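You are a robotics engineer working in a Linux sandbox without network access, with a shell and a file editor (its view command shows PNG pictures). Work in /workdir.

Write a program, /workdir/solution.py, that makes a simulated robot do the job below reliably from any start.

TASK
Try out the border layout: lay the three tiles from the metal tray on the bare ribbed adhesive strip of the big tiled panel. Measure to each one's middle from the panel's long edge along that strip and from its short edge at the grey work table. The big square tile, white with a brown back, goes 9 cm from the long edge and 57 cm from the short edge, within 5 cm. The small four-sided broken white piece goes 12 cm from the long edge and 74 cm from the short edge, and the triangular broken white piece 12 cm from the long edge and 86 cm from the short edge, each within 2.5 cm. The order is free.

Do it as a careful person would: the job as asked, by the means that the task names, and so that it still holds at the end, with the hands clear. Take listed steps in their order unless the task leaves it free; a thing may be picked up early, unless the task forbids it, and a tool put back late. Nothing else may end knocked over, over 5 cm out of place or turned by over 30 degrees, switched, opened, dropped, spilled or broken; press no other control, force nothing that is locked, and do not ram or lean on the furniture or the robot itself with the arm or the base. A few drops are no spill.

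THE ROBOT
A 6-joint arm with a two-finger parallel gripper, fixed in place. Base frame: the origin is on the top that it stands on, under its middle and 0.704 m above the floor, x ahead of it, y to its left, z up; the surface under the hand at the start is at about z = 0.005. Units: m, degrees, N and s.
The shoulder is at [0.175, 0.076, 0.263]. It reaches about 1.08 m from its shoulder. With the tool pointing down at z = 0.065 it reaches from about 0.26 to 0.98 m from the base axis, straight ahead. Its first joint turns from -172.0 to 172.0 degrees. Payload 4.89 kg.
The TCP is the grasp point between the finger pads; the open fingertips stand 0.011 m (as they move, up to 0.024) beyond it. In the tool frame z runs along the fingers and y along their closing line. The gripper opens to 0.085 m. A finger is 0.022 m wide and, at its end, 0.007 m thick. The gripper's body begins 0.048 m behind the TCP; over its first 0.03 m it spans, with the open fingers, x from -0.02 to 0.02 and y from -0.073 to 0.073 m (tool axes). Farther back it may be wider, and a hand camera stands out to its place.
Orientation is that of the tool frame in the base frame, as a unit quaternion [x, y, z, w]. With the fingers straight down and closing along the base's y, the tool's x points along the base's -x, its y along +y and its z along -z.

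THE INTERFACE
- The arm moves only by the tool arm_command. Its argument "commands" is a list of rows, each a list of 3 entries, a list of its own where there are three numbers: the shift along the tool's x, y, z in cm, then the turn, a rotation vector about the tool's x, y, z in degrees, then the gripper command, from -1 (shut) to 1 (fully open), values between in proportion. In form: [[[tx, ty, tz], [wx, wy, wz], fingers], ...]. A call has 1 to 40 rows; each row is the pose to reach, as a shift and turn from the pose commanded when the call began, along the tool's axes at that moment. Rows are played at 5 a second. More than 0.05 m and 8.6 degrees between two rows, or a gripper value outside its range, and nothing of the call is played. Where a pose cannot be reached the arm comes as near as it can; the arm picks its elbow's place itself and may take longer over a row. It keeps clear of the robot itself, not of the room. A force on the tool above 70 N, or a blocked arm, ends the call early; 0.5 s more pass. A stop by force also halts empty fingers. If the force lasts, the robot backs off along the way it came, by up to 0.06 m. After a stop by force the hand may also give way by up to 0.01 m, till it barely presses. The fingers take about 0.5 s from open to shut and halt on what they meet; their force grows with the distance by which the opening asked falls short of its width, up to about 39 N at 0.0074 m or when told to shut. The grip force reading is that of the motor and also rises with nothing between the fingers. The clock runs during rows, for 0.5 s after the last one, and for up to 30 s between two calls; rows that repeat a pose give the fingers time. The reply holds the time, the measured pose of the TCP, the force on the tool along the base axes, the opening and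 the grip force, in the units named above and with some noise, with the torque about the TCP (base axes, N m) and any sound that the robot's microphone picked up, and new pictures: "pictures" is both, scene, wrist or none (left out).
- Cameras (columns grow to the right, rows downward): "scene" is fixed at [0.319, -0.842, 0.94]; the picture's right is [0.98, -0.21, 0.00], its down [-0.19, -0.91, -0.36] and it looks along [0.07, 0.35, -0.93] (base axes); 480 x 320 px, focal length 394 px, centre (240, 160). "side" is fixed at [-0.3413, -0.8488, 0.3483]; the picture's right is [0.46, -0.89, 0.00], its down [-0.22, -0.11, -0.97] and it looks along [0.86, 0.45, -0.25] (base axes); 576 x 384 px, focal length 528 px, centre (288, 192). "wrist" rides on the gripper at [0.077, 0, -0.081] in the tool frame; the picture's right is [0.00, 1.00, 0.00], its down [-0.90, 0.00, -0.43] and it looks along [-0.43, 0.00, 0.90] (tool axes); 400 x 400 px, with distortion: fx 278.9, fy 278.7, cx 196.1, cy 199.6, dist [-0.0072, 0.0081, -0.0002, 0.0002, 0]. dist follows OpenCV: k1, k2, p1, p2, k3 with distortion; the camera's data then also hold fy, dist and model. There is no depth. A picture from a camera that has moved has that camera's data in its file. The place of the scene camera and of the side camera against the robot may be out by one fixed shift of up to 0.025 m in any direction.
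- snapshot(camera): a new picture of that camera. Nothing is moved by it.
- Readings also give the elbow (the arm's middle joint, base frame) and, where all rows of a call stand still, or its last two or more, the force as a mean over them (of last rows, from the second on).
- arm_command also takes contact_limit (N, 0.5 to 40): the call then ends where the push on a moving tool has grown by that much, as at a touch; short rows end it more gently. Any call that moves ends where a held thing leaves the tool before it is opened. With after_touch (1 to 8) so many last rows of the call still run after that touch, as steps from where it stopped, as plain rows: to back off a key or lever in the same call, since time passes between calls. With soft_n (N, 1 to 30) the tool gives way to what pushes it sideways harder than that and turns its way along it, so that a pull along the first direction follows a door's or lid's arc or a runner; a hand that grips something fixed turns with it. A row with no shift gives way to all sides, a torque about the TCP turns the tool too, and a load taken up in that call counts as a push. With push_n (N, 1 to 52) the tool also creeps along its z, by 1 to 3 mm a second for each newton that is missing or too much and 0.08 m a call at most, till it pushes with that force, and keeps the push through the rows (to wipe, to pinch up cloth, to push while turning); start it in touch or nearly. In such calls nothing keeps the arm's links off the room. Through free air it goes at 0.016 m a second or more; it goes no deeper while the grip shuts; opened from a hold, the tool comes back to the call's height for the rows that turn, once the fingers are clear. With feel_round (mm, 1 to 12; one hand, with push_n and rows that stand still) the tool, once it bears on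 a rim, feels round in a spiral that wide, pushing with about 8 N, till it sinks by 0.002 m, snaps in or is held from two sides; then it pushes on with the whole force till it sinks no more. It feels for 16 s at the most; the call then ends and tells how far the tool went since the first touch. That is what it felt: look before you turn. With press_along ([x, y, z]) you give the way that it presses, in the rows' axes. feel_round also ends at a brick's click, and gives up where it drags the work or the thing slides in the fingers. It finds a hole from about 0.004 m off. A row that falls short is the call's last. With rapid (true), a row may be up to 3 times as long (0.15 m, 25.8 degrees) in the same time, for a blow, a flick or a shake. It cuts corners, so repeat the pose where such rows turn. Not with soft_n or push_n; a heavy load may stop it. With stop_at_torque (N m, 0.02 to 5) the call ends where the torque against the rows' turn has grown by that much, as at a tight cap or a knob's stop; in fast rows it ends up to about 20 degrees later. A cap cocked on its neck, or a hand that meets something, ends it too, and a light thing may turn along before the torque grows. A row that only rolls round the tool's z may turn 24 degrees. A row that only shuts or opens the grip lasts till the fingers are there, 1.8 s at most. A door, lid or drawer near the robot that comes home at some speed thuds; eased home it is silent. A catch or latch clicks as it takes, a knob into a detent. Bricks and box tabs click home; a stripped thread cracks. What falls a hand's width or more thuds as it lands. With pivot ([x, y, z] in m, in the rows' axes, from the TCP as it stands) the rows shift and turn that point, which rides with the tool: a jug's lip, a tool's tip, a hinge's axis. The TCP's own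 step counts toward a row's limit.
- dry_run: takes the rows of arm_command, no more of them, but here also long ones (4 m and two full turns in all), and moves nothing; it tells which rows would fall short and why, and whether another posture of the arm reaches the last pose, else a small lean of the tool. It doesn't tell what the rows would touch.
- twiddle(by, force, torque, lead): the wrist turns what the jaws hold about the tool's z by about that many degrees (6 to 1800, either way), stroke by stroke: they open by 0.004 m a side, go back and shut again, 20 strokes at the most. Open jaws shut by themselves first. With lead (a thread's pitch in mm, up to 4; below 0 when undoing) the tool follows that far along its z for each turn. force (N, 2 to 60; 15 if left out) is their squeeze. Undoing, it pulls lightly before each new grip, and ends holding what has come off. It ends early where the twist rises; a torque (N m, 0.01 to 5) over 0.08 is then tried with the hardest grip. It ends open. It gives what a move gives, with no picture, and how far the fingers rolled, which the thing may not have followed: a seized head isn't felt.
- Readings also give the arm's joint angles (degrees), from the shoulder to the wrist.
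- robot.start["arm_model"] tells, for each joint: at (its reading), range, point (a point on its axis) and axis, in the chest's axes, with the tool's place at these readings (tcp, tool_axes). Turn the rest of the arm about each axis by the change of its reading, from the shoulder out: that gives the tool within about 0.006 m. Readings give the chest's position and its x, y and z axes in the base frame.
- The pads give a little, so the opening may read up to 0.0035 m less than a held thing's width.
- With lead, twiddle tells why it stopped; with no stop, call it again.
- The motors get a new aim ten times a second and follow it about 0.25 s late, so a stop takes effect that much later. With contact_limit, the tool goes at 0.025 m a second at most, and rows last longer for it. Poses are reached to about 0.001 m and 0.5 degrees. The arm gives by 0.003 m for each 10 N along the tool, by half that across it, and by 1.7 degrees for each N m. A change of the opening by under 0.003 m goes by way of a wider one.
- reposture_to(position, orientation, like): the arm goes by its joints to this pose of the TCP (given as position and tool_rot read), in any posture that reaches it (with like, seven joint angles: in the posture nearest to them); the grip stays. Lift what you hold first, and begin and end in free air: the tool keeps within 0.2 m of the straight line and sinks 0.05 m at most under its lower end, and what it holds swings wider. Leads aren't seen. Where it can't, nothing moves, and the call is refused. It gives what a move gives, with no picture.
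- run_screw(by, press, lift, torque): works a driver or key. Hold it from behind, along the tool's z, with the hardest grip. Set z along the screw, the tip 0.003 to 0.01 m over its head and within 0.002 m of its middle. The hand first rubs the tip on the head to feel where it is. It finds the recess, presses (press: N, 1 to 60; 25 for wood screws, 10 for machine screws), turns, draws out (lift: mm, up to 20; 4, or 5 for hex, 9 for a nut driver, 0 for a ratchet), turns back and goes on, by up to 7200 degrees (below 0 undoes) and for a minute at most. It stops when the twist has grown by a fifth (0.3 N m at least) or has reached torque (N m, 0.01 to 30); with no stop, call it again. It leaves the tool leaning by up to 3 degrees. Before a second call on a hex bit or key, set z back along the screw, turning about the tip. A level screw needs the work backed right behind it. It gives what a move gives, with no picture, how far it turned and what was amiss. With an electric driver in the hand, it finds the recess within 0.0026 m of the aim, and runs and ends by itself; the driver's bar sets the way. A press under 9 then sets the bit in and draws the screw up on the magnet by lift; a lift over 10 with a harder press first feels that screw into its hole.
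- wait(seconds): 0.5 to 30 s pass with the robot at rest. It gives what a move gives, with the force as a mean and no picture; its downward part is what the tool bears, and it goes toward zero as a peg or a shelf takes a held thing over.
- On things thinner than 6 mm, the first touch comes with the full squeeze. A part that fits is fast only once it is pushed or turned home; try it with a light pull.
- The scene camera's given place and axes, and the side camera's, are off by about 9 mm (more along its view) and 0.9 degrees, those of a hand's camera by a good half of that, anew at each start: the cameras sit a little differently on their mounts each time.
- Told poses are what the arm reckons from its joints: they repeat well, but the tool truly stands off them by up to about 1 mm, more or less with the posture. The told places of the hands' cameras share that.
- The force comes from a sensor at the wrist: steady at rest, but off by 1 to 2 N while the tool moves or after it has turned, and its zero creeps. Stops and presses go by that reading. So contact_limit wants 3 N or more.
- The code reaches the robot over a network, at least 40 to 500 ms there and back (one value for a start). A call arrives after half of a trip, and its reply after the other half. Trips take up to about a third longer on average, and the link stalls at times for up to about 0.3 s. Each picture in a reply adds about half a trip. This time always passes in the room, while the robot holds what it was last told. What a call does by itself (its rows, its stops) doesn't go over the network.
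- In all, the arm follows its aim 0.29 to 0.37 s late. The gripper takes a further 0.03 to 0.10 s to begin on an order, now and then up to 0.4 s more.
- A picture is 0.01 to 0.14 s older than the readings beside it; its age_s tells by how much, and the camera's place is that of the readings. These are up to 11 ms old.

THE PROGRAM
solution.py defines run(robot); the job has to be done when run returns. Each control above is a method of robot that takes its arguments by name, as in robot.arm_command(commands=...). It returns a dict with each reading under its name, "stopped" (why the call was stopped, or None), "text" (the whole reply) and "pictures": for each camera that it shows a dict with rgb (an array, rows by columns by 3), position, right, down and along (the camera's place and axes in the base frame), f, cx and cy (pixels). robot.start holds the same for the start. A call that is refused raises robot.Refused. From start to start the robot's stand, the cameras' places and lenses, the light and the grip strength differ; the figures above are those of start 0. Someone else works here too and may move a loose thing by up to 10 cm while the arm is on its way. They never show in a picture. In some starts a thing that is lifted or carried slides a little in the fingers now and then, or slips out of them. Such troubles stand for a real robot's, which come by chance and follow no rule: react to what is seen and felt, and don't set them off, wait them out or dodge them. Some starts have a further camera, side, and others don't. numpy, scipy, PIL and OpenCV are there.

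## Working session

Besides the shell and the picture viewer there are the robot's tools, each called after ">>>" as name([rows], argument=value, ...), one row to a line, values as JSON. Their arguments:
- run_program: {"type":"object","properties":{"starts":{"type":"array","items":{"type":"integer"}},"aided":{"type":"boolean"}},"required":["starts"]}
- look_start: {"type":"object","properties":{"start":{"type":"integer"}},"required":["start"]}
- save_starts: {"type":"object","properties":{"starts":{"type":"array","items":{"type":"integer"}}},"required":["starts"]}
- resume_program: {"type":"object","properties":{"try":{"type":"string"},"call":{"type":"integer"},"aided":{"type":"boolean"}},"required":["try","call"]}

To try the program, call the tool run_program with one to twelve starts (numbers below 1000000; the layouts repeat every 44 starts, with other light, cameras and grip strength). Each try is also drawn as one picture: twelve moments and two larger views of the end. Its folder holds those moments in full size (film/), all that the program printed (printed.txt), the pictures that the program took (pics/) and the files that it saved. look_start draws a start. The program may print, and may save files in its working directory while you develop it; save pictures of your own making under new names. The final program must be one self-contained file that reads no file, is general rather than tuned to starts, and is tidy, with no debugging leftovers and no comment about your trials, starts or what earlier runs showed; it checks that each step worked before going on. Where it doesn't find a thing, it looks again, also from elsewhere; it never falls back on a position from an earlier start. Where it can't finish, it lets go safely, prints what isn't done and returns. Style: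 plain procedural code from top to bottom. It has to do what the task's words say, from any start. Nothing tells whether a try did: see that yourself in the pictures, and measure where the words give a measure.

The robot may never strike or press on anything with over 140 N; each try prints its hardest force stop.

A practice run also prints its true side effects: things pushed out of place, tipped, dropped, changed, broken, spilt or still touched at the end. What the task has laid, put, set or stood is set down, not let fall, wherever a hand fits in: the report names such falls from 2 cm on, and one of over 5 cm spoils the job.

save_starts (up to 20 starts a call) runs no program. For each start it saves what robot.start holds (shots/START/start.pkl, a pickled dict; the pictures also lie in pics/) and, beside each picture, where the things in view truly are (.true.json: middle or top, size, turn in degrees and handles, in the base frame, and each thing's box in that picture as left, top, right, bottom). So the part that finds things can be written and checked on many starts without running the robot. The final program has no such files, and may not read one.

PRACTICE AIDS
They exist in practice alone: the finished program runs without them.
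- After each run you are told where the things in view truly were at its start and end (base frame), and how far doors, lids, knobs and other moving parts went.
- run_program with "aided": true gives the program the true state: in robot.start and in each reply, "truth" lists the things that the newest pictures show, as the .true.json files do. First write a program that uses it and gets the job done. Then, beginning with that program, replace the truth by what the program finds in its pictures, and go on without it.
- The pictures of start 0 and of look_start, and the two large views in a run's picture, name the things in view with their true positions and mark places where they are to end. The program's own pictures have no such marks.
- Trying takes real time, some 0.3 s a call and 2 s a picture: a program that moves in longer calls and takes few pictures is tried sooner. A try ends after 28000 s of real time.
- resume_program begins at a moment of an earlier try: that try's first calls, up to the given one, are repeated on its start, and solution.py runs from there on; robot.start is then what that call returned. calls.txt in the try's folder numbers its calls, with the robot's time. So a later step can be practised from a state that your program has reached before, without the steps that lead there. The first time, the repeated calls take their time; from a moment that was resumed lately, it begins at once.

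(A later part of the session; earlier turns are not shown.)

```bash
cd /workdir; ls dev dev/parts runs; wc -l dev/parts/*; cat dev/parts/00_head.py dev/parts/10_pictures.py
```

```text
dev:
aided1.py
build.sh
common.py
debug_tail.py
devlib.py
kin.py
log.png
m_scene.png
m_side.png
m_wrist.png
parts
showlog.py
t1.py
t10.py
t2.py
t3.py
t4.py
t5.py
t6.py
t7.py
t8.py
t9.py

dev/parts:
00_head.py
10_pictures.py
20_find.py
30_move.py
40_steps.py
50_run.py

runs:
002_start1
005_start0
006_start0
006_start1
007_start10
007_start11
007_start12
007_start13
007_start2
007_start3
007_start4
007_start5
007_start6
007_start7
007_start8
007_start9
008_start0
   45 dev/parts/00_head.py
  166 dev/parts/10_pictures.py
  258 dev/parts/20_find.py
  116 dev/parts/30_move.py
  396 dev/parts/40_steps.py
   30 dev/parts/50_run.py
 1011 total
"""Lays the square tile and the two broken pieces from the tray on the panel's ribbed strip."""
import cv2
import numpy as np
from scipy import ndimage
from scipy.optimize import least_squares
from scipy.spatial.transform import Rotation

UP = np.array([0.0, 0.0, 1.0])
DOWN = np.diag([-1.0, 1.0, -1.0])  # fingers straight down, closing along y
MID_YAW = -70.0  # the hand's turn about the vertical with the last joint near the middle of its range

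CAMERA_PLACE, CAMERA_SLANT = np.array([0.077, 0.0, -0.081]), 25.5
FULL_OPENING = 0.085
FINGER_WIDTH = 0.022
TIP_OPEN, TIP_SHUT = 0.011, 0.024  # how far the fingertips stand beyond the TCP
TIP_CORNER = (0.0082, 0.010)  # tool x and z of the open fingertips' outline, as their camera sees it
HAND_PARTS = (  # hulls of the open hand that hide a part of its camera's picture (tool frame)
    ((0.009, 0.041, 0.011), (0.009, 0.052, 0.011), (0.013, 0.041, -0.028), (0.013, 0.066, -0.028)),
    ((0.016, 0.043, -0.028), (0.016, 0.073, -0.028), (0.016, 0.034, -0.044), (0.016, 0.073, -0.044)),
    ((0.018, 0.000, -0.051), (0.018, 0.040, -0.051), (0.018, 0.000, -0.053)),
)

THICKNESS, GLAZE = 0.0076, 0.0012
TILE_SIDE = 0.199
TILE, QUAD, TRIANGLE = "square tile", "four-sided piece", "triangular piece"
OUTLINES = {  # corners about each one's middle, counter-clockwise seen from the white face
    TILE: np.array([[-1, -1], [1, -1], [1, 1], [-1, 1]]) * TILE_SIDE / 2,
    QUAD: np.array([[-0.035, -0.0172], [0.025, -0.0275], [0.035, 0.0178], [-0.025, 0.0275]]),
    TRIANGLE: np.array([[-0.0425, 0.030], [0.0228, -0.030], [0.0425, 0.030]]),
}
GOALS = {  # from the long edge, from the short edge, and the miss at which a tile is laid anew
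    TILE: (0.09, 0.57, 0.025),
    QUAD: (0.12, 0.74, 0.012),
    TRIANGLE: (0.12, 0.86, 0.012),
}
RACK_SEAT, TRAY_RIM, RACK_TOP = 0.019, 0.027, 0.063  # heights above the panel
STRIP_WIDTH = 0.215
ROUGH_PANEL_Z = 0.005
TCP_TO_FOOT = TILE_SIDE + TIP_SHUT - 0.037  # to the held tile's far edge, with the whole pads on it
HAND_ON_TILE = np.array([[-1.0, 0, 0], [0, 0, 1], [0, 1, 0]])  # the tool's axes in the held tile's

RIBBED = 2.4  # least ribbing() of the adhesive strip
SURE, LIKELY = 0.8, 0.66  # levels of lying_score()


# ---------------------------------------------------------------- geometry

def turn(axis, degrees):
    return Rotation.from_euler(axis, degrees, degrees=True).as_matrix()


def unit(v):
    return v / np.maximum(np.linalg.norm(v, axis=-1, keepdims=True), 1e-12)


def bearing(v):
    return float(np.degrees(np.arctan2(v[1], v[0])))


def wrap(angle, period=360.0):
    return (angle + period / 2) % period - period / 2


def at_height(point, z):
    return np.array([point[0], point[1], z])


# ---------------------------------------------------------------- pictures

def project(view, points):
    """Pixels (column, row) of points given in the base frame."""
    c = (points - view["eye"]) @ view["axes"].T
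    depth = np.maximum(c[..., 2], 1e-3)
    x, y = np.clip(c[..., 0] / depth, -3, 3), np.clip(c[..., 1] / depth, -3, 3)
    k1, k2, p1, p2, k3 = view["dist"]
    r2 = np.minimum(x * x + y * y, 1.5)
    gain = 1 + r2 * (k1 + r2 * (k2 + r2 * k3))
    u = x * gain + 2 * p1 * x * y + p2 * (r2 + 2 * x * x)
    v = y * gain + p1 * (r2 + 2 * y * y) + 2 * p2 * x * y
    lens = view["lens"]
    return np.stack([lens[0, 0] * u + lens[0, 2], lens[1, 1] * v + lens[1, 2]], -1)


def rays_through(view, pixels):
    if pixels.size == 0:
        return np.zeros(pixels.shape[:-1] + (3,))
    xy = cv2.undistortPoints(pixels.reshape(-1, 1, 2).copy(), view["lens"], view["dist"])
    return xy.reshape(pixels.shape) @ view["axes"][:2] + view["axes"][2]


def on_level(view, pixels, z):
    """Where the rays through the pixels meet the level plane at height z."""
    rays = rays_through(view, pixels)
    return view["eye"] + rays * ((z - view["eye"][2]) / np.minimum(rays[..., 2], -0.02))[..., None]


def sample(image, pixels):
    return ndimage.map_coordinates(image, [pixels[..., 1], pixels[..., 0]], order=1, mode="nearest")


def in_sight(view, pixels):
    return sample(view["free"], pixels) > 0.5


def make_view(picture, tool=None, shift=(0.0, 0.0, 0.0)):
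    """A picture made ready for measuring. For the hand camera, tool is the hand's pose."""
    rgb = picture["rgb"].astype(np.float32)
    grey = cv2.GaussianBlur(rgb.mean(2), (0, 0), 0.6)
    free = np.zeros(grey.shape, np.float32)
    free[3:-3, 3:-3] = 1
    view = {
        "eye": np.array(picture["position"], float),
        "axes": unit(np.array([picture["right"], picture["down"], picture["along"]], float)),
        "lens": np.array([[picture["f"], 0, picture["cx"]],
                          [0, picture.get("fy", picture["f"]), picture["cy"]], [0, 0, 1.0]]),
        "dist": np.array(picture.get("dist", np.zeros(5)), float),
        "rgb": rgb, "grey": grey / max(np.percentile(grey, 85), 1.0), "free": free, "tool": tool,
    }
    if tool is not None:
        position, rotation = tool
        view["eye"] += rotation @ shift
        for side in (-1, 1):
            for part in HAND_PARTS:
                points = np.array([[k * x, side * y, z] for x, y, z in part for k in (-1, 1)])
                pixels = project(view, points @ rotation.T + position).astype(np.int32)
                cv2.fillConvexPoly(free, cv2.convexHull(pixels), 0.0)
    return view


def along_edges(view, edges, shares):
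    """Pixels along edges [..., 2, 3], and the picture's direction to each edge's left."""
    points = edges[..., :1, :] + (edges[..., 1:, :] - edges[..., :1, :]) * shares[:, None]
    pixels = project(view, points)
    way = unit(pixels[..., -1:, :] - pixels[..., :1, :])
    return pixels, np.stack([way[..., 1], -way[..., 0]], -1)


def straight_edges(view, shortest):
    """Straight edges in a picture as pairs of pixels, with the brighter side on the left."""
    image = np.clip(view["grey"] * 170, 0, 255).astype(np.uint8)
    lines = cv2.createLineSegmentDetector(cv2.LSD_REFINE_STD, 1.0).detect(image)[0]
    lines = np.zeros((0, 2, 2)) if lines is None else lines.reshape(-1, 2, 2).astype(float)
    way = lines[:, 1] - lines[:, 0]
    left = unit(np.stack([way[:, 1], -way[:, 0]], -1))[:, None]
    pixels = lines[:, :1] + way[:, None] * np.linspace(0.1, 0.9, 7)[:, None]
    step = (sample(view["grey"], pixels + 1.5 * left) - sample(view["grey"], pixels - 1.5 * left)).mean(1)
    lines[step < 0] = lines[step < 0, ::-1]
    keep = (np.linalg.norm(way, axis=1) > shortest) & (in_sight(view, pixels).mean(1) > 0.6)
    return lines[keep], np.abs(step[keep])


def fit_edges(views, model, guess, spread):
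    """Adjust parameters till the model's edges lie on the brightness steps in the views.

    model(parameters, view) gives edges [n, 2, 3] and a weight for each; an edge of weight 1
    is known to be brighter on its left. spread tells how far each parameter may be off.
    """
    guess = np.array(guess, float)
    params, shares = guess, np.linspace(0.12, 0.88, 14)
    for reach in (5.0, 3.0, 2.0):
        offsets = np.arange(-reach, reach + 0.01, 0.25)
        targets = []
        for view in views:
            edges, trust = model(params, view)
            pixels, left = along_edges(view, edges, shares)
            probes, across = pixels[:, :, None] + left[:, :, None] * offsets[:, None], left[:, :, None]
            step = sample(view["grey"], probes + across) - sample(view["grey"], probes - across)
            step = np.where(trust[:, None, None] == 1, step, np.abs(step))
            found = pixels + left * offsets[step.argmax(-1)][..., None]
            weight = np.sqrt(np.clip((step.max(-1) - 0.025) / 0.2, 0, 1)) * in_sight(view, found)
            targets.append((found, left, weight * trust[:, None]))

        def misses(x):
            out = [(x - guess) / spread]
            for view, (found, left, weight) in zip(views, targets):
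                pixels = along_edges(view, model(x, view)[0], shares)[0]
                out.append((((pixels - found) * left).sum(-1) * weight).ravel())
            return np.concatenate(out)

        params = least_squares(misses, params, x_scale=spread, loss="soft_l1", f_scale=0.4, max_nfev=12).x
    return params


def edge_steps(view, edges, gap=1.5, count=10):
    """By how much the picture is brighter left of the edges than right, and where that is seen."""
    pixels, left = along_edges(view, edges, np.linspace(0.1, 0.9, count))
    step = sample(view["grey"], pixels + gap * left) - sample(view["grey"], pixels - gap * left)
    return step, in_sight(view, pixels)


def camera_shift(views, opening):
    """How far the hand camera sits off its told place (tool axes), from the open fingertips."""
    position, rotation = views[0]["tool"]
    grey = np.minimum(np.max([view["grey"] for view in views], 0), 0.85)
    view = dict(views[0], grey=grey, free=np.ones_like(grey))
    x, z = TIP_CORNER
    inner, outer = opening / 2, opening / 2 + 0.006
    tips = np.array([[[x, -outer, z], [x, -inner, z]], [[x, -inner, z], [-x, -inner, z]],
                     [[x, inner, z], [x, outer, z]], [[-x, inner, z], [x, inner, z]]])
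    grid = np.arange(-0.018, 0.0181, 0.0015)
    shifts = np.stack(np.meshgrid(grid, grid, grid), -1).reshape(-1, 3)
    steps = edge_steps(view, (tips - shifts[:, None, None]) @ rotation.T + position, gap=3.0, count=4)[0]
    guess = shifts[np.sqrt(np.clip(steps, 0, 1)).mean((1, 2)).argmax()]

    def model(shift, _):
        return (tips - shift) @ rotation.T + position, np.ones(4)

    shift = fit_edges([view], model, guess, np.full(3, 0.01))
    return shift if edge_steps(view, model(shift, view)[0], gap=2.5)[0].mean(1).min() > 0.15 else None
```

```bash
cd /workdir; cat dev/parts/20_find.py
```

```text
# ---------------------------------------------------------------- the panel in pictures

def ribbing(view, line, inward):
    """How much more the brightness inside a border varies across it than along it."""
    pixels = project(view, line + np.multiply.outer(np.arange(0.02, 0.15, 0.003), inward)[:, None])
    grey = cv2.blur(sample(view["grey"], pixels), (3, 1))
    seen = ndimage.binary_erosion(in_sight(view, pixels), iterations=2)
    if seen.sum() < 50:
        return 0.0
    across, along = (np.median(np.abs(change)[seen]) for change in np.gradient(grey, 0.003, 0.01))
    return across / max(along, 1e-3)


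def long_edge_in(view, z):
    """The straight border between the ribbed strip and the black frame: a point on it and the way inward."""
    lines, strength = straight_edges(view, 25)
    best, best_score = None, 2.0
    for a, b in on_level(view, lines[strength > 0.15], z):
        way = unit(b - a)
        inward = np.cross(UP, way)
        line = (a + b) / 2 + np.outer(np.arange(-0.7, 0.7, 0.01), way)
        pixels = project(view, line + np.multiply.outer([-0.05, -0.008, 0.008, 0.03, 0.06], inward)[:, None])
        far, frame, *face = sample(view["grey"], pixels)
        face = np.min(face, 0)
        counts = in_sight(view, pixels[1:3]).all(0) & (frame < 0.5 * face) & (face > 0.3)
        score = np.sum(counts * np.clip(face - far, 0, 1))
        if score > best_score and ribbing(view, line, inward) > RIBBED:
            best, best_score = ((a + b) / 2, inward), score
    return best


def fit_long_edge(views, borders):
    """The long edge in space, from two views that show it: a point on it and the way inward."""
    (first, inward), (second, other) = borders
    inward = unit(inward + other)
    way = np.cross(UP, inward)
    middle = (views[0]["eye"] + views[1]["eye"]) / 2
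    sights = []
    for view, (point, normal) in zip(views, borders):
        line = np.cross(UP, normal)
        sights.append(point + line * ((middle - point) @ way) / (line @ way) - view["eye"])
    reach = np.linalg.lstsq(np.array([sights[0], -sights[1], way]).T, views[1]["eye"] - views[0]["eye"], rcond=None)[0]
    start = views[0]["eye"] + sights[0] * reach[0]

    def place(params):
        return start + inward * params[0] + UP * params[1], turn("z", params[2]) @ inward

    def model(params, _):
        point, normal = place(params)
        points = point + np.outer(np.linspace(0.24, -0.24, 7), np.cross(UP, normal))
        return np.stack([points[:-1], points[1:]], 1), np.ones(6)

    return place(fit_edges(views, model, np.zeros(3), np.array([0.02, 0.02, 5.0])))


def short_edge_in(view, point, inward):
    """The panel's corner: where, leftward along the strip, the bright face ends at the black frame."""
    way = np.cross(UP, inward)
    steps = (view["eye"] - point) @ way + np.arange(-0.22, 0.22, 0.001)
    pixels = project(view, point + steps[:, None, None] * way + np.outer(np.arange(0.04, 0.2, 0.004), inward))
    seen = in_sight(view, pixels)
    count = seen.sum(1)
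    profile = (sample(view["grey"], pixels) * seen).sum(1) / np.maximum(count, 1)
    for i in range(25, len(steps) - 12):
        bright = profile[i - 25:i - 3].min()
        if count[i - 25:i + 12].min() >= 8 and bright > 0.4 and profile[i + 3:i + 9].max() < 0.45 * bright:
            drop = i + int(np.argmin(np.gradient(profile)[i - 3:i + 6])) - 3
            return point + way * steps[drop]
    return None


# ---------------------------------------------------------------- the tiles in pictures

def brown_view(view):
    """The view with the tiles' brown body black and all else white."""
    rgb = cv2.GaussianBlur(view["rgb"], (0, 0), 1.0)
    pale = rgb[(view["grey"] > 0.6) & (rgb.max(2) < 250)]
    white = np.median(pale, 0) if len(pale) else np.ones(3)
    red, green, blue = np.moveaxis(rgb * white.mean() / white, 2, 0)
    redness = (red - np.maximum(green, blue)) / (red + 12)
    return dict(view, grey=(1 - np.clip((redness - 0.03) / 0.12, 0, 1) * (blue > 0.35 * red)).astype(np.float32))


def brown_borders(pose, view):
    """The square tile's edges, weighted 1 where they bound what the view sees of its brown body."""
    centre, axes = pose
    half = np.array([TILE_SIDE, TILE_SIDE, THICKNESS]) / 2
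    eye = (view["eye"] - centre) @ axes
    faces = np.vstack([np.eye(3), -np.eye(3)])
    brown = [face[2] < 1 and face @ eye > abs(face @ half) for face in faces]
    edges, trust = [], []
    for face, shown in zip(faces, brown):
        for neighbour, also in zip(faces, brown):
            if face @ neighbour == 0 and face[2] < 1:
                way = np.cross(neighbour, face)
                edges.append([face + neighbour - way, face + neighbour + way])
                trust.append(float(shown and not also))
    edges = np.minimum(np.array(edges) * half, half - GLAZE * UP)
    return edges @ axes.T + centre, np.array(trust)


def standing_score(view, pose):
    """The share of the brown body's outline that is where this pose puts it."""
    edges, trust = brown_borders(pose, view)
    step, seen = edge_steps(brown_view(view), edges, gap=2.5, count=20)
    weight = seen * (trust * np.linalg.norm(edges[:, 1] - edges[:, 0], axis=1))[:, None]
    return float((np.clip(step / 0.25, 0, 1) * weight).sum() / max(weight.sum(), 2.0))


def with_white_face(view, pose):
    """The pose, turned round if the view shows that its z points out of the brown back."""
    centre, axes = pose
    grid = np.stack(np.meshgrid(*[np.linspace(-0.07, 0.07, 9)] * 2, [0.0]), -1).reshape(-1, 3)
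    pixels = project(view, grid @ axes.T + centre)
    whiteness = np.mean((sample(brown_view(view)["grey"], pixels) - 0.6) * in_sight(view, pixels))
    return pose if whiteness * ((view["eye"] - centre) @ axes[:, 2]) > 0 else (centre, axes @ turn("y", 180))


def spot_standing_tile(view, panel_z):
    """A rough pose of the square tile upright in the rack, from its brown top edge."""
    brown = ((brown_view(view)["grey"] < 0.85) & (view["free"] > 0)).astype(np.uint8)
    brown = cv2.morphologyEx(brown, cv2.MORPH_CLOSE, np.ones((9, 9)))
    outlines = cv2.findContours(brown, cv2.RETR_EXTERNAL, cv2.CHAIN_APPROX_NONE)[0]
    for outline in sorted(outlines, key=cv2.contourArea, reverse=True)[:3]:
        points = on_level(view, outline[::2, 0].astype(float), panel_z + RACK_SEAT + TILE_SIDE)
        misfit = np.abs(np.linalg.norm(points[:, None] - points, axis=-1) - TILE_SIDE)
        farness = np.linalg.norm((points[:, None] + points) / 2 - view["eye"], axis=-1)
        i, j = np.unravel_index(np.argmax(farness - 3 * misfit), misfit.shape)
        if misfit[i, j] < 0.02:
            axes = turn("z", bearing(points[j] - points[i])) @ turn("x", -90)
            return with_white_face(view, ((points[i] + points[j] - UP * TILE_SIDE) / 2, axes))
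    return None


def fit_standing_tile(views, pose, spread=(0.01, 0.01, 0.01, 2.0, 0.3, 5.0)):
    """The upright tile's pose, refined; its z points out of the white face and its y down."""
    centre, axes = pose
    brown = [brown_view(view) for view in views]

    def place(params):
        return centre + params[:3], turn("z", params[5]) @ axes @ turn("XZ", params[3:5])

    params = np.zeros(6)
    for _ in range(2):
        params = fit_edges(brown, lambda x, view: brown_borders(place(x), view), params, np.array(spread))
    return place(params)


def top_edges(name, centres, axes):
    """The white face's edges [..., n, 2, 3] for poses [..., 3] and [..., 3, 3]."""
    corners = np.c_[OUTLINES[name], np.full(len(OUTLINES[name]), THICKNESS / 2)]
    corners = corners @ np.swapaxes(axes, -1, -2) + centres[..., None, :]
    return np.stack([corners, np.roll(corners, -1, -2)], -2)


def side_bands(view, edges, normals, shares):
    """Pixels along the top edges, the way inward, and how many pixels wide the side under each shows."""
    pixels, left = along_edges(view, edges, shares)
    lower = project(view, edges.mean(-2) - normals[..., None, :] * THICKNESS)
    return pixels, left, ((pixels.mean(-2) - lower) * left[..., 0, :]).sum(-1)


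def lying_score(views, name, centres, axes, slack=0):
    """How well lying poses match (0 to 1): a plain pale face, with dark sides where these face a camera."""
    edges = top_edges(name, centres, axes)
    shares = np.linspace(0.1, 0.9, 6 if slack else 12)
    dark = dark_weight = faint = faint_weight = rough = rough_weight = 0.0
    for view in views:
        grey = view["grey"]
        pixels, left, width = side_bands(view, edges, axes[..., 2], shares)
        seen = in_sight(view, pixels)
        face = sample(grey, pixels + left * (2.0 + slack))
        darkest = cv2.erode(grey, np.ones((2 * slack + 1,) * 2))
        side = sample(darkest, pixels - left * np.clip(width / 2, 1.2, 9)[..., None, None])
        facing = np.clip(width - 1.5, 0, 1)[..., None] * seen
        dark = dark + (facing * np.clip((0.85 - side / (face + 0.01)) / 0.3, 0, 1) * (face > 0.35)).mean(-1)
        dark_weight = dark_weight + facing.mean(-1)
        faint = faint + (seen * np.clip(np.abs(face - side) / 0.06, 0, 1)).mean(-1)
        faint_weight = faint_weight + seen.mean(-1)
        middle = pixels.mean((-2, -3), keepdims=True)
        inner = middle + (pixels - middle) * np.resize([0.7, 0.4], len(shares))[:, None]
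        relief = cv2.morphologyEx(grey, cv2.MORPH_GRADIENT, np.ones((3, 3)))
        seen = in_sight(view, inner)
        rough = rough + (seen * np.clip((sample(relief, inner) - 0.06) / 0.08, 0, 1)).mean((-1, -2))
        rough_weight = rough_weight + seen.mean((-1, -2))
    otherwise = 0.3 + 0.35 * faint / np.maximum(faint_weight, 0.3)
    missing = np.clip(0.5 - dark_weight, 0, 1)
    per_edge = (dark + otherwise * missing) / (dark_weight + missing)
    return 0.7 * per_edge.mean(-1) + 0.3 * per_edge.min(-1) - 0.8 * rough / np.maximum(rough_weight, 0.3)


def fit_lying(views, name, pose, lift=0.01, tilt=0.01):
    """A lying pose, refined. lift (m) and tilt (degrees) tell how far its height and slope may change."""
    centre, axes = pose

    def place(params):
        return centre + params[:3], Rotation.from_rotvec(params[3:], degrees=True).as_matrix() @ axes

    def model(params, view):
        middle, turned = place(params)
        edges = top_edges(name, middle, turned)
        outward = np.cross(unit(edges[:, 1] - edges[:, 0]), turned[:, 2])
        facing = (unit(view["eye"] - edges.mean(1)) * outward).sum(1) > 0.06
        return edges, np.where(facing, 1.0, 0.5)

    return place(fit_edges(views, model, np.zeros(6), np.array([0.01, 0.01, lift, tilt, tilt, 10.0])))


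def lying_guesses(view, name, levels, normals):
    """Poses that lay an edge of the outline on a strong edge of the picture, in each of the given planes."""
    lines, strength = straight_edges(view, 14)
    lines = lines[strength > 0.14]
    rays = rays_through(view, lines)[:, None, None]
    middles = np.stack([on_level(view, lines.mean(1), z) for z in levels], 1)[:, :, None]
    reach = ((middles - view["eye"]) * normals).sum(-1)[..., None] / np.minimum((rays * normals[:, None]).sum(-1), -0.02)
    ends = (view["eye"] + rays * reach[..., None]).reshape(-1, 2, 3)
    normals = np.broadcast_to(normals, reach.shape[:3] + (3,)).reshape(-1, 3)
    way = unit(ends[:, 1] - ends[:, 0])
    lengths = np.linalg.norm(ends[:, 1] - ends[:, 0], axis=1)
    frames = np.stack([way, np.cross(normals, way), normals], -1)
    centres, axes = [], []
    for edge in top_edges(name, np.zeros(3), np.eye(3)):
        share = lengths / np.linalg.norm(edge[1] - edge[0])
        fits = (share > 0.45) & (share < 1.15)
        turned = frames[fits] @ turn("z", -bearing(edge[1] - edge[0]))
        for end in (0, 1):
            centres.append(ends[fits, end] - turned @ edge[end])
            axes.append(turned)
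    return np.concatenate(centres), np.concatenate(axes)


def find_lying(views, name, panel_z):
    """The pose of a tile that lies white side up, flat or propped on something, and its score."""
    slopes = [turn("yz", [tilt, way]) @ UP for tilt, count in ((8, 6), (16, 12), (25, 16))
              for way in np.arange(count) * 360 / count]
    best, best_score = None, 0.0
    for normals, top, tilt in (([UP], 0.022, 0.01), (slopes, 0.045, 5.0)):
        levels = panel_z + np.arange(0.007, top, 0.004)
        guesses = [lying_guesses(view, name, levels, np.array(normals)) for view in views]
        centres, axes = (np.concatenate(part) for part in zip(*guesses))
        if not len(centres):
            continue
        scores = np.concatenate([lying_score(views, name, centres[i:i + 5000], axes[i:i + 5000], slack=2)
                                 for i in range(0, len(centres), 5000)])
        for _ in range(4):
            i = scores.argmax()
            if scores[i] < 0.45:
                break
            pose = fit_lying(views, name, (centres[i], axes[i]), tilt=tilt)
            score = float(lying_score(views, name, *pose))
            if score > best_score + 0.02 and pose[0][2] > panel_z - 0.002:
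                best, best_score = pose, score
            scores[(np.linalg.norm(centres - centres[i], axis=1) < 0.01) & (axes[:, :, 0] @ axes[i, :, 0] > 0.9)] = 0
        if best_score > 0.9:
            break
    return best, best_score
```

```bash
cd /workdir; cat dev/parts/30_move.py dev/parts/50_run.py dev/debug_tail.py dev/build.sh dev/devlib.py
```

```text
# ---------------------------------------------------------------- moving

def hand_pose(job):
    return np.array(job["reply"]["position"], float), Rotation.from_quat(job["reply"]["tool_rot"]).as_matrix()


def hand_yaw(rotation):
    """The hand's turn about the vertical, counted within the range that the wrist allows."""
    r = rotation @ DOWN.T
    return wrap(np.degrees(np.arctan2(r[1, 0] - r[0, 1], r[0, 0] + r[1, 1])) - MID_YAW) + MID_YAW


def tip_length(opening):
    return TIP_SHUT - (TIP_SHUT - TIP_OPEN) * (opening / FULL_OPENING) ** 2


def rows_for(job, poses, step, swing):
    """Rows that lead through the poses, at most step (m) and swing (degrees) apart."""
    origin, axes = hand_pose(job)
    grip = float(np.clip(2 * job["opening"] / FULL_OPENING - 1, -1, 1))
    rows, position, rotation = [], origin, axes
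    for goal, goal_rotation in poses:
        twist = Rotation.from_matrix(rotation.T @ goal_rotation).as_rotvec(degrees=True)
        count = max(1, int(np.ceil(max(np.linalg.norm(goal - position) / step, np.linalg.norm(twist) / swing))))
        for share in np.arange(1, count + 1) / count:
            shift = axes.T @ (position + (goal - position) * share - origin)
            turned = Rotation.from_matrix(axes.T @ rotation) * Rotation.from_rotvec(twist * share, degrees=True)
            rows.append([(shift * 100).tolist(), turned.as_rotvec(degrees=True).tolist(), grip])
        position, rotation = goal, goal_rotation
    return rows


def move(job, poses, step=0.035, swing=7.0, settle=0, **options):
    """Lead the hand through the poses. False if it was stopped or fell short."""
    rows = rows_for(job, poses, step, swing)
    while len(rows) + settle > 40 and (step < 0.04 or swing < 7.5):
        step, swing = min(step * 1.15, 0.045), min(swing * 1.15, 8.0)
        rows = rows_for(job, poses, step, swing)
    if len(rows) + settle > 40:
        half = len(poses) // 2
        return (half > 0 and move(job, poses[:half], step, swing, **options)
                and move(job, poses[half:], step, swing, settle, **options))
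    job["reply"] = job["robot"].arm_command(commands=rows + rows[-1:] * settle, **options)
    return not job["reply"]["stopped"] and "out of reach" not in job["reply"]["text"]


def shift_by(job, offset, **options):
    position, rotation = hand_pose(job)
    return move(job, [(position + offset, rotation)], **options)


def set_grip(job, opening):
    """Move the fingers and tell how wide they then stand."""
    job["opening"] = opening
    shift_by(job, np.zeros(3), settle=2)
    return job["reply"]["opening"]


def holds(job, width):
    return job["opening"] == 0 and -0.0045 < job["reply"]["opening"] - width < 0.006


def reachable(job, poses):
    """Whether the arm can follow the poses without being fully stretched."""
    farther = [(position + unit(at_height(position, 0)) * 0.005, rotation) for position, rotation in poses]
    return "short" not in job["robot"].dry_run(commands=rows_for(job, farther, 2.0, 60.0))["text"]


def route(job, pose, height):
    """Poses that take the hand up to a height, across with the wrist unwound, and down to the pose."""
    position, rotation = hand_pose(job)
    goal, goal_rotation = pose
    begin, end = at_height(position, max(height, position[2])), at_height(goal, max(height, goal[2]))
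    poses = [(begin, rotation)] if begin[2] > position[2] + 0.002 else []
    swing = hand_yaw(goal_rotation) - hand_yaw(rotation)
    if abs(swing) > 120:
        poses.append(((begin + end) / 2, turn("z", hand_yaw(rotation) + swing / 2) @ DOWN))
    return poses + [(end, goal_rotation)] + ([pose] if end[2] > goal[2] + 0.002 else [])


def rise(job, height):
    """Take the hand straight up, and toward the base where the arm's length ends first."""
    for _ in range(4):
        position, rotation = hand_pose(job)
        if position[2] > height - 0.003 or move(job, [(at_height(position, height), rotation)], step=0.02):
            return True
        shift_by(job, UP * 0.01 - unit(at_height(position, 0)) * 0.03, step=0.015)
    return False


def travel(job, pose, **options):
    """Take the empty hand to a pose, high over everything on the panel."""
    rise(job, job["clear"])
    return move(job, route(job, pose, job["clear"]), **options)


def wrist_view(job):
    return make_view(job["reply"]["pictures"]["wrist"], hand_pose(job), job["shift"])


def view_from(job, pose):
    """Go to a pose with the hand open and take a picture."""
    rise(job, job["clear"])
    job["opening"] = FULL_OPENING
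    if not travel(job, pose, settle=3, pictures="wrist"):
        shift_by(job, np.zeros(3), settle=1, pictures="wrist")
    return wrist_view(job)


def looking_at(target, heading, slant, distance):
    """The hand's pose that has its camera look at a target, slanted from the vertical toward a heading."""
    rotation = turn("z", heading) @ turn("y", CAMERA_SLANT - slant - 7) @ DOWN
    eye = target + turn("z", heading) @ turn("y", -slant) @ UP * distance
    return eye - rotation @ CAMERA_PLACE, rotation


# ---------------------------------------------------------------- the job

def bring_home(job, name, limit):
    """Look at a lying tile and move it till it is seen at its goal. Gives whether it is, and the moves made."""
    for moves in range(7):
        pose, views = look_for_lying(job, name, search_places(job, name))
        if pose is None:
            return False, moves
        job["last"][name] = pose[0]
        if miss_of(job, name, pose) < (limit if moves == 0 else GOALS[name][2]):
            return True, moves
        if name == TILE:
            align_square_tile(job, pose)
        else:
            lay_piece(job, name, pose, views)
        rise(job, job["clear"])
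    return False, moves


def run(robot):
    job = {"robot": robot, "reply": robot.start, "opening": FULL_OPENING, "failed": [],
           "clear": ROUGH_PANEL_Z + RACK_SEAT + TILE_SIDE + 0.032}
    if not measure_panel(job):
        print("Not done: the panel's edges were not found, so no tile was laid.")
        return
    job["last"] = dict.fromkeys(GOALS, on_panel(job, 0.38, 0.6))
    lay_square_tile(job)
    for name in GOALS:
        if not bring_home(job, name, 0.012)[0]:
            print(f"Not done: the {name} does not lie at its place.")


# ======== DEBUG WRAPPER
import pickle as _pk, sys as _sys, time as _time, traceback as _tb
_OUT=open('dbg.txt','w'); _LOG=[]; _T={}
np.set_printoptions(suppress=True,precision=4,linewidth=250)
def _p(*a): _OUT.write(' '.join(map(str,a))+'\n'); _OUT.flush()
def _who():
    f=_sys._getframe(2); n=[]
    while f and f.f_code.co_name!='run':
        if f.f_code.co_name not in ('move','w','<genexpr>','shift_by','travel'): n.append(f.f_code.co_name)
        f=f.f_back
    return '<'.join(n[:2])
class _Proxy:
    def __init__(s,r): s.r=r; s.start=r.start; s.Refused=r.Refused; s.n=0
    def __getattr__(s,k): return getattr(s.r,k)
    def dry_run(s,**kw):
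        r=s.r.dry_run(**kw); _p('   dry',_who(),r['text'][:150].replace('\n',' ')); return r
    def arm_command(s,**kw):
        if '_HOOK' in globals(): kw=_HOOK(s,_who(),kw) or kw
        r=s.r.arm_command(**kw); s.n+=1
        extra=[(k[:25],str(v)[:100]) for k,v in r.items() if k not in ('stopped','text','clock','position','tool_rot','force','wrist_torque','opening','gripper_force','joint angles','elbow',"joints allow a turn about the tool's z of",'chest position','chest axes','truth','pictures','mean force') and not k.startswith('stopped')]
        _p(_who(),r['clock'],r['position'],'F',r['force'],'open',r['opening'],r['gripper_force'],np.round(r['joint angles']).astype(int).tolist(),(r['stopped'] or '')[:50],extra or '',f'pic{len(_LOG)}' if r.get('pictures') else '')
        if r.get('pictures'): _LOG.append((_who().split('<')[-1],r))
        s.last=r
        return r
def _brief(x):
    if isinstance(x,dict): return '{}'
    if isinstance(x,(list,tuple)): return '('+','.join(_brief(y) for y in x)+')'
    if isinstance(x,np.ndarray) and x.shape==(3,3): return f'R[x{bearing(x[:,0]):.1f} z{np.degrees(np.arccos(np.clip(x[2,2],-1,1))):.1f}]'
    if isinstance(x,float): return f'{x:.4f}'
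    return str(x)
def _wrap(n):
    f=globals()[n]
    def w(*a,**k):
        t=_time.process_time(); r=f(*a,**k); _p('  >',n,*[x for x in a if isinstance(x,str)],_brief(r),f'{_time.process_time()-t:.1f}s'); return r
    globals()[n]=w
for _n in 'camera_shift fit_long_edge short_edge_in spot_standing_tile fit_standing_tile standing_score find_lying miss_of take_from_rack swing_level lower_tile leave_edge push_tile grip_cost plan_grip grip_piece bring_home still_there'.split():
    if _n in globals(): _wrap(_n)
_run=run
def run(robot):
    try: _run(_Proxy(robot))
    except BaseException: _p(_tb.format_exc()); raise
    finally: _pk.dump(_LOG,open('log.pkl','wb'))
#!/bin/bash
cd /workdir/dev; cat parts/*.py > ../solution.py
for f in "$@"; do cat $f >> ../solution.py; done
python3 -m py_compile ../solution.py; rm -rf ../__pycache__; wc -l ../solution.py
from common import *
from scipy.spatial.transform import Rotation
for f in sorted(glob.glob('/workdir/dev/parts/*.py')): exec(compile(open(f).read(),f,'exec'))
def getlog(run):
    return pickle.load(open(glob.glob(f'/workdir/runs/{run}/log.pkl')[0],'rb'))
def wview(r,shift=(0,0,0)):
    return make_view(r['pictures']['wrist'],(np.array(r['position']),Rotation.from_quat(r['tool_rot']).as_matrix()),np.array(shift,float))
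def things(r):
    out={}
    for t in r.get('truth',[]):
        n=t['name']
        if n=='broken tile piece': n='tri' if max(t['size'])>0.08 else 'quad'
        out[n]=t
    return out
```

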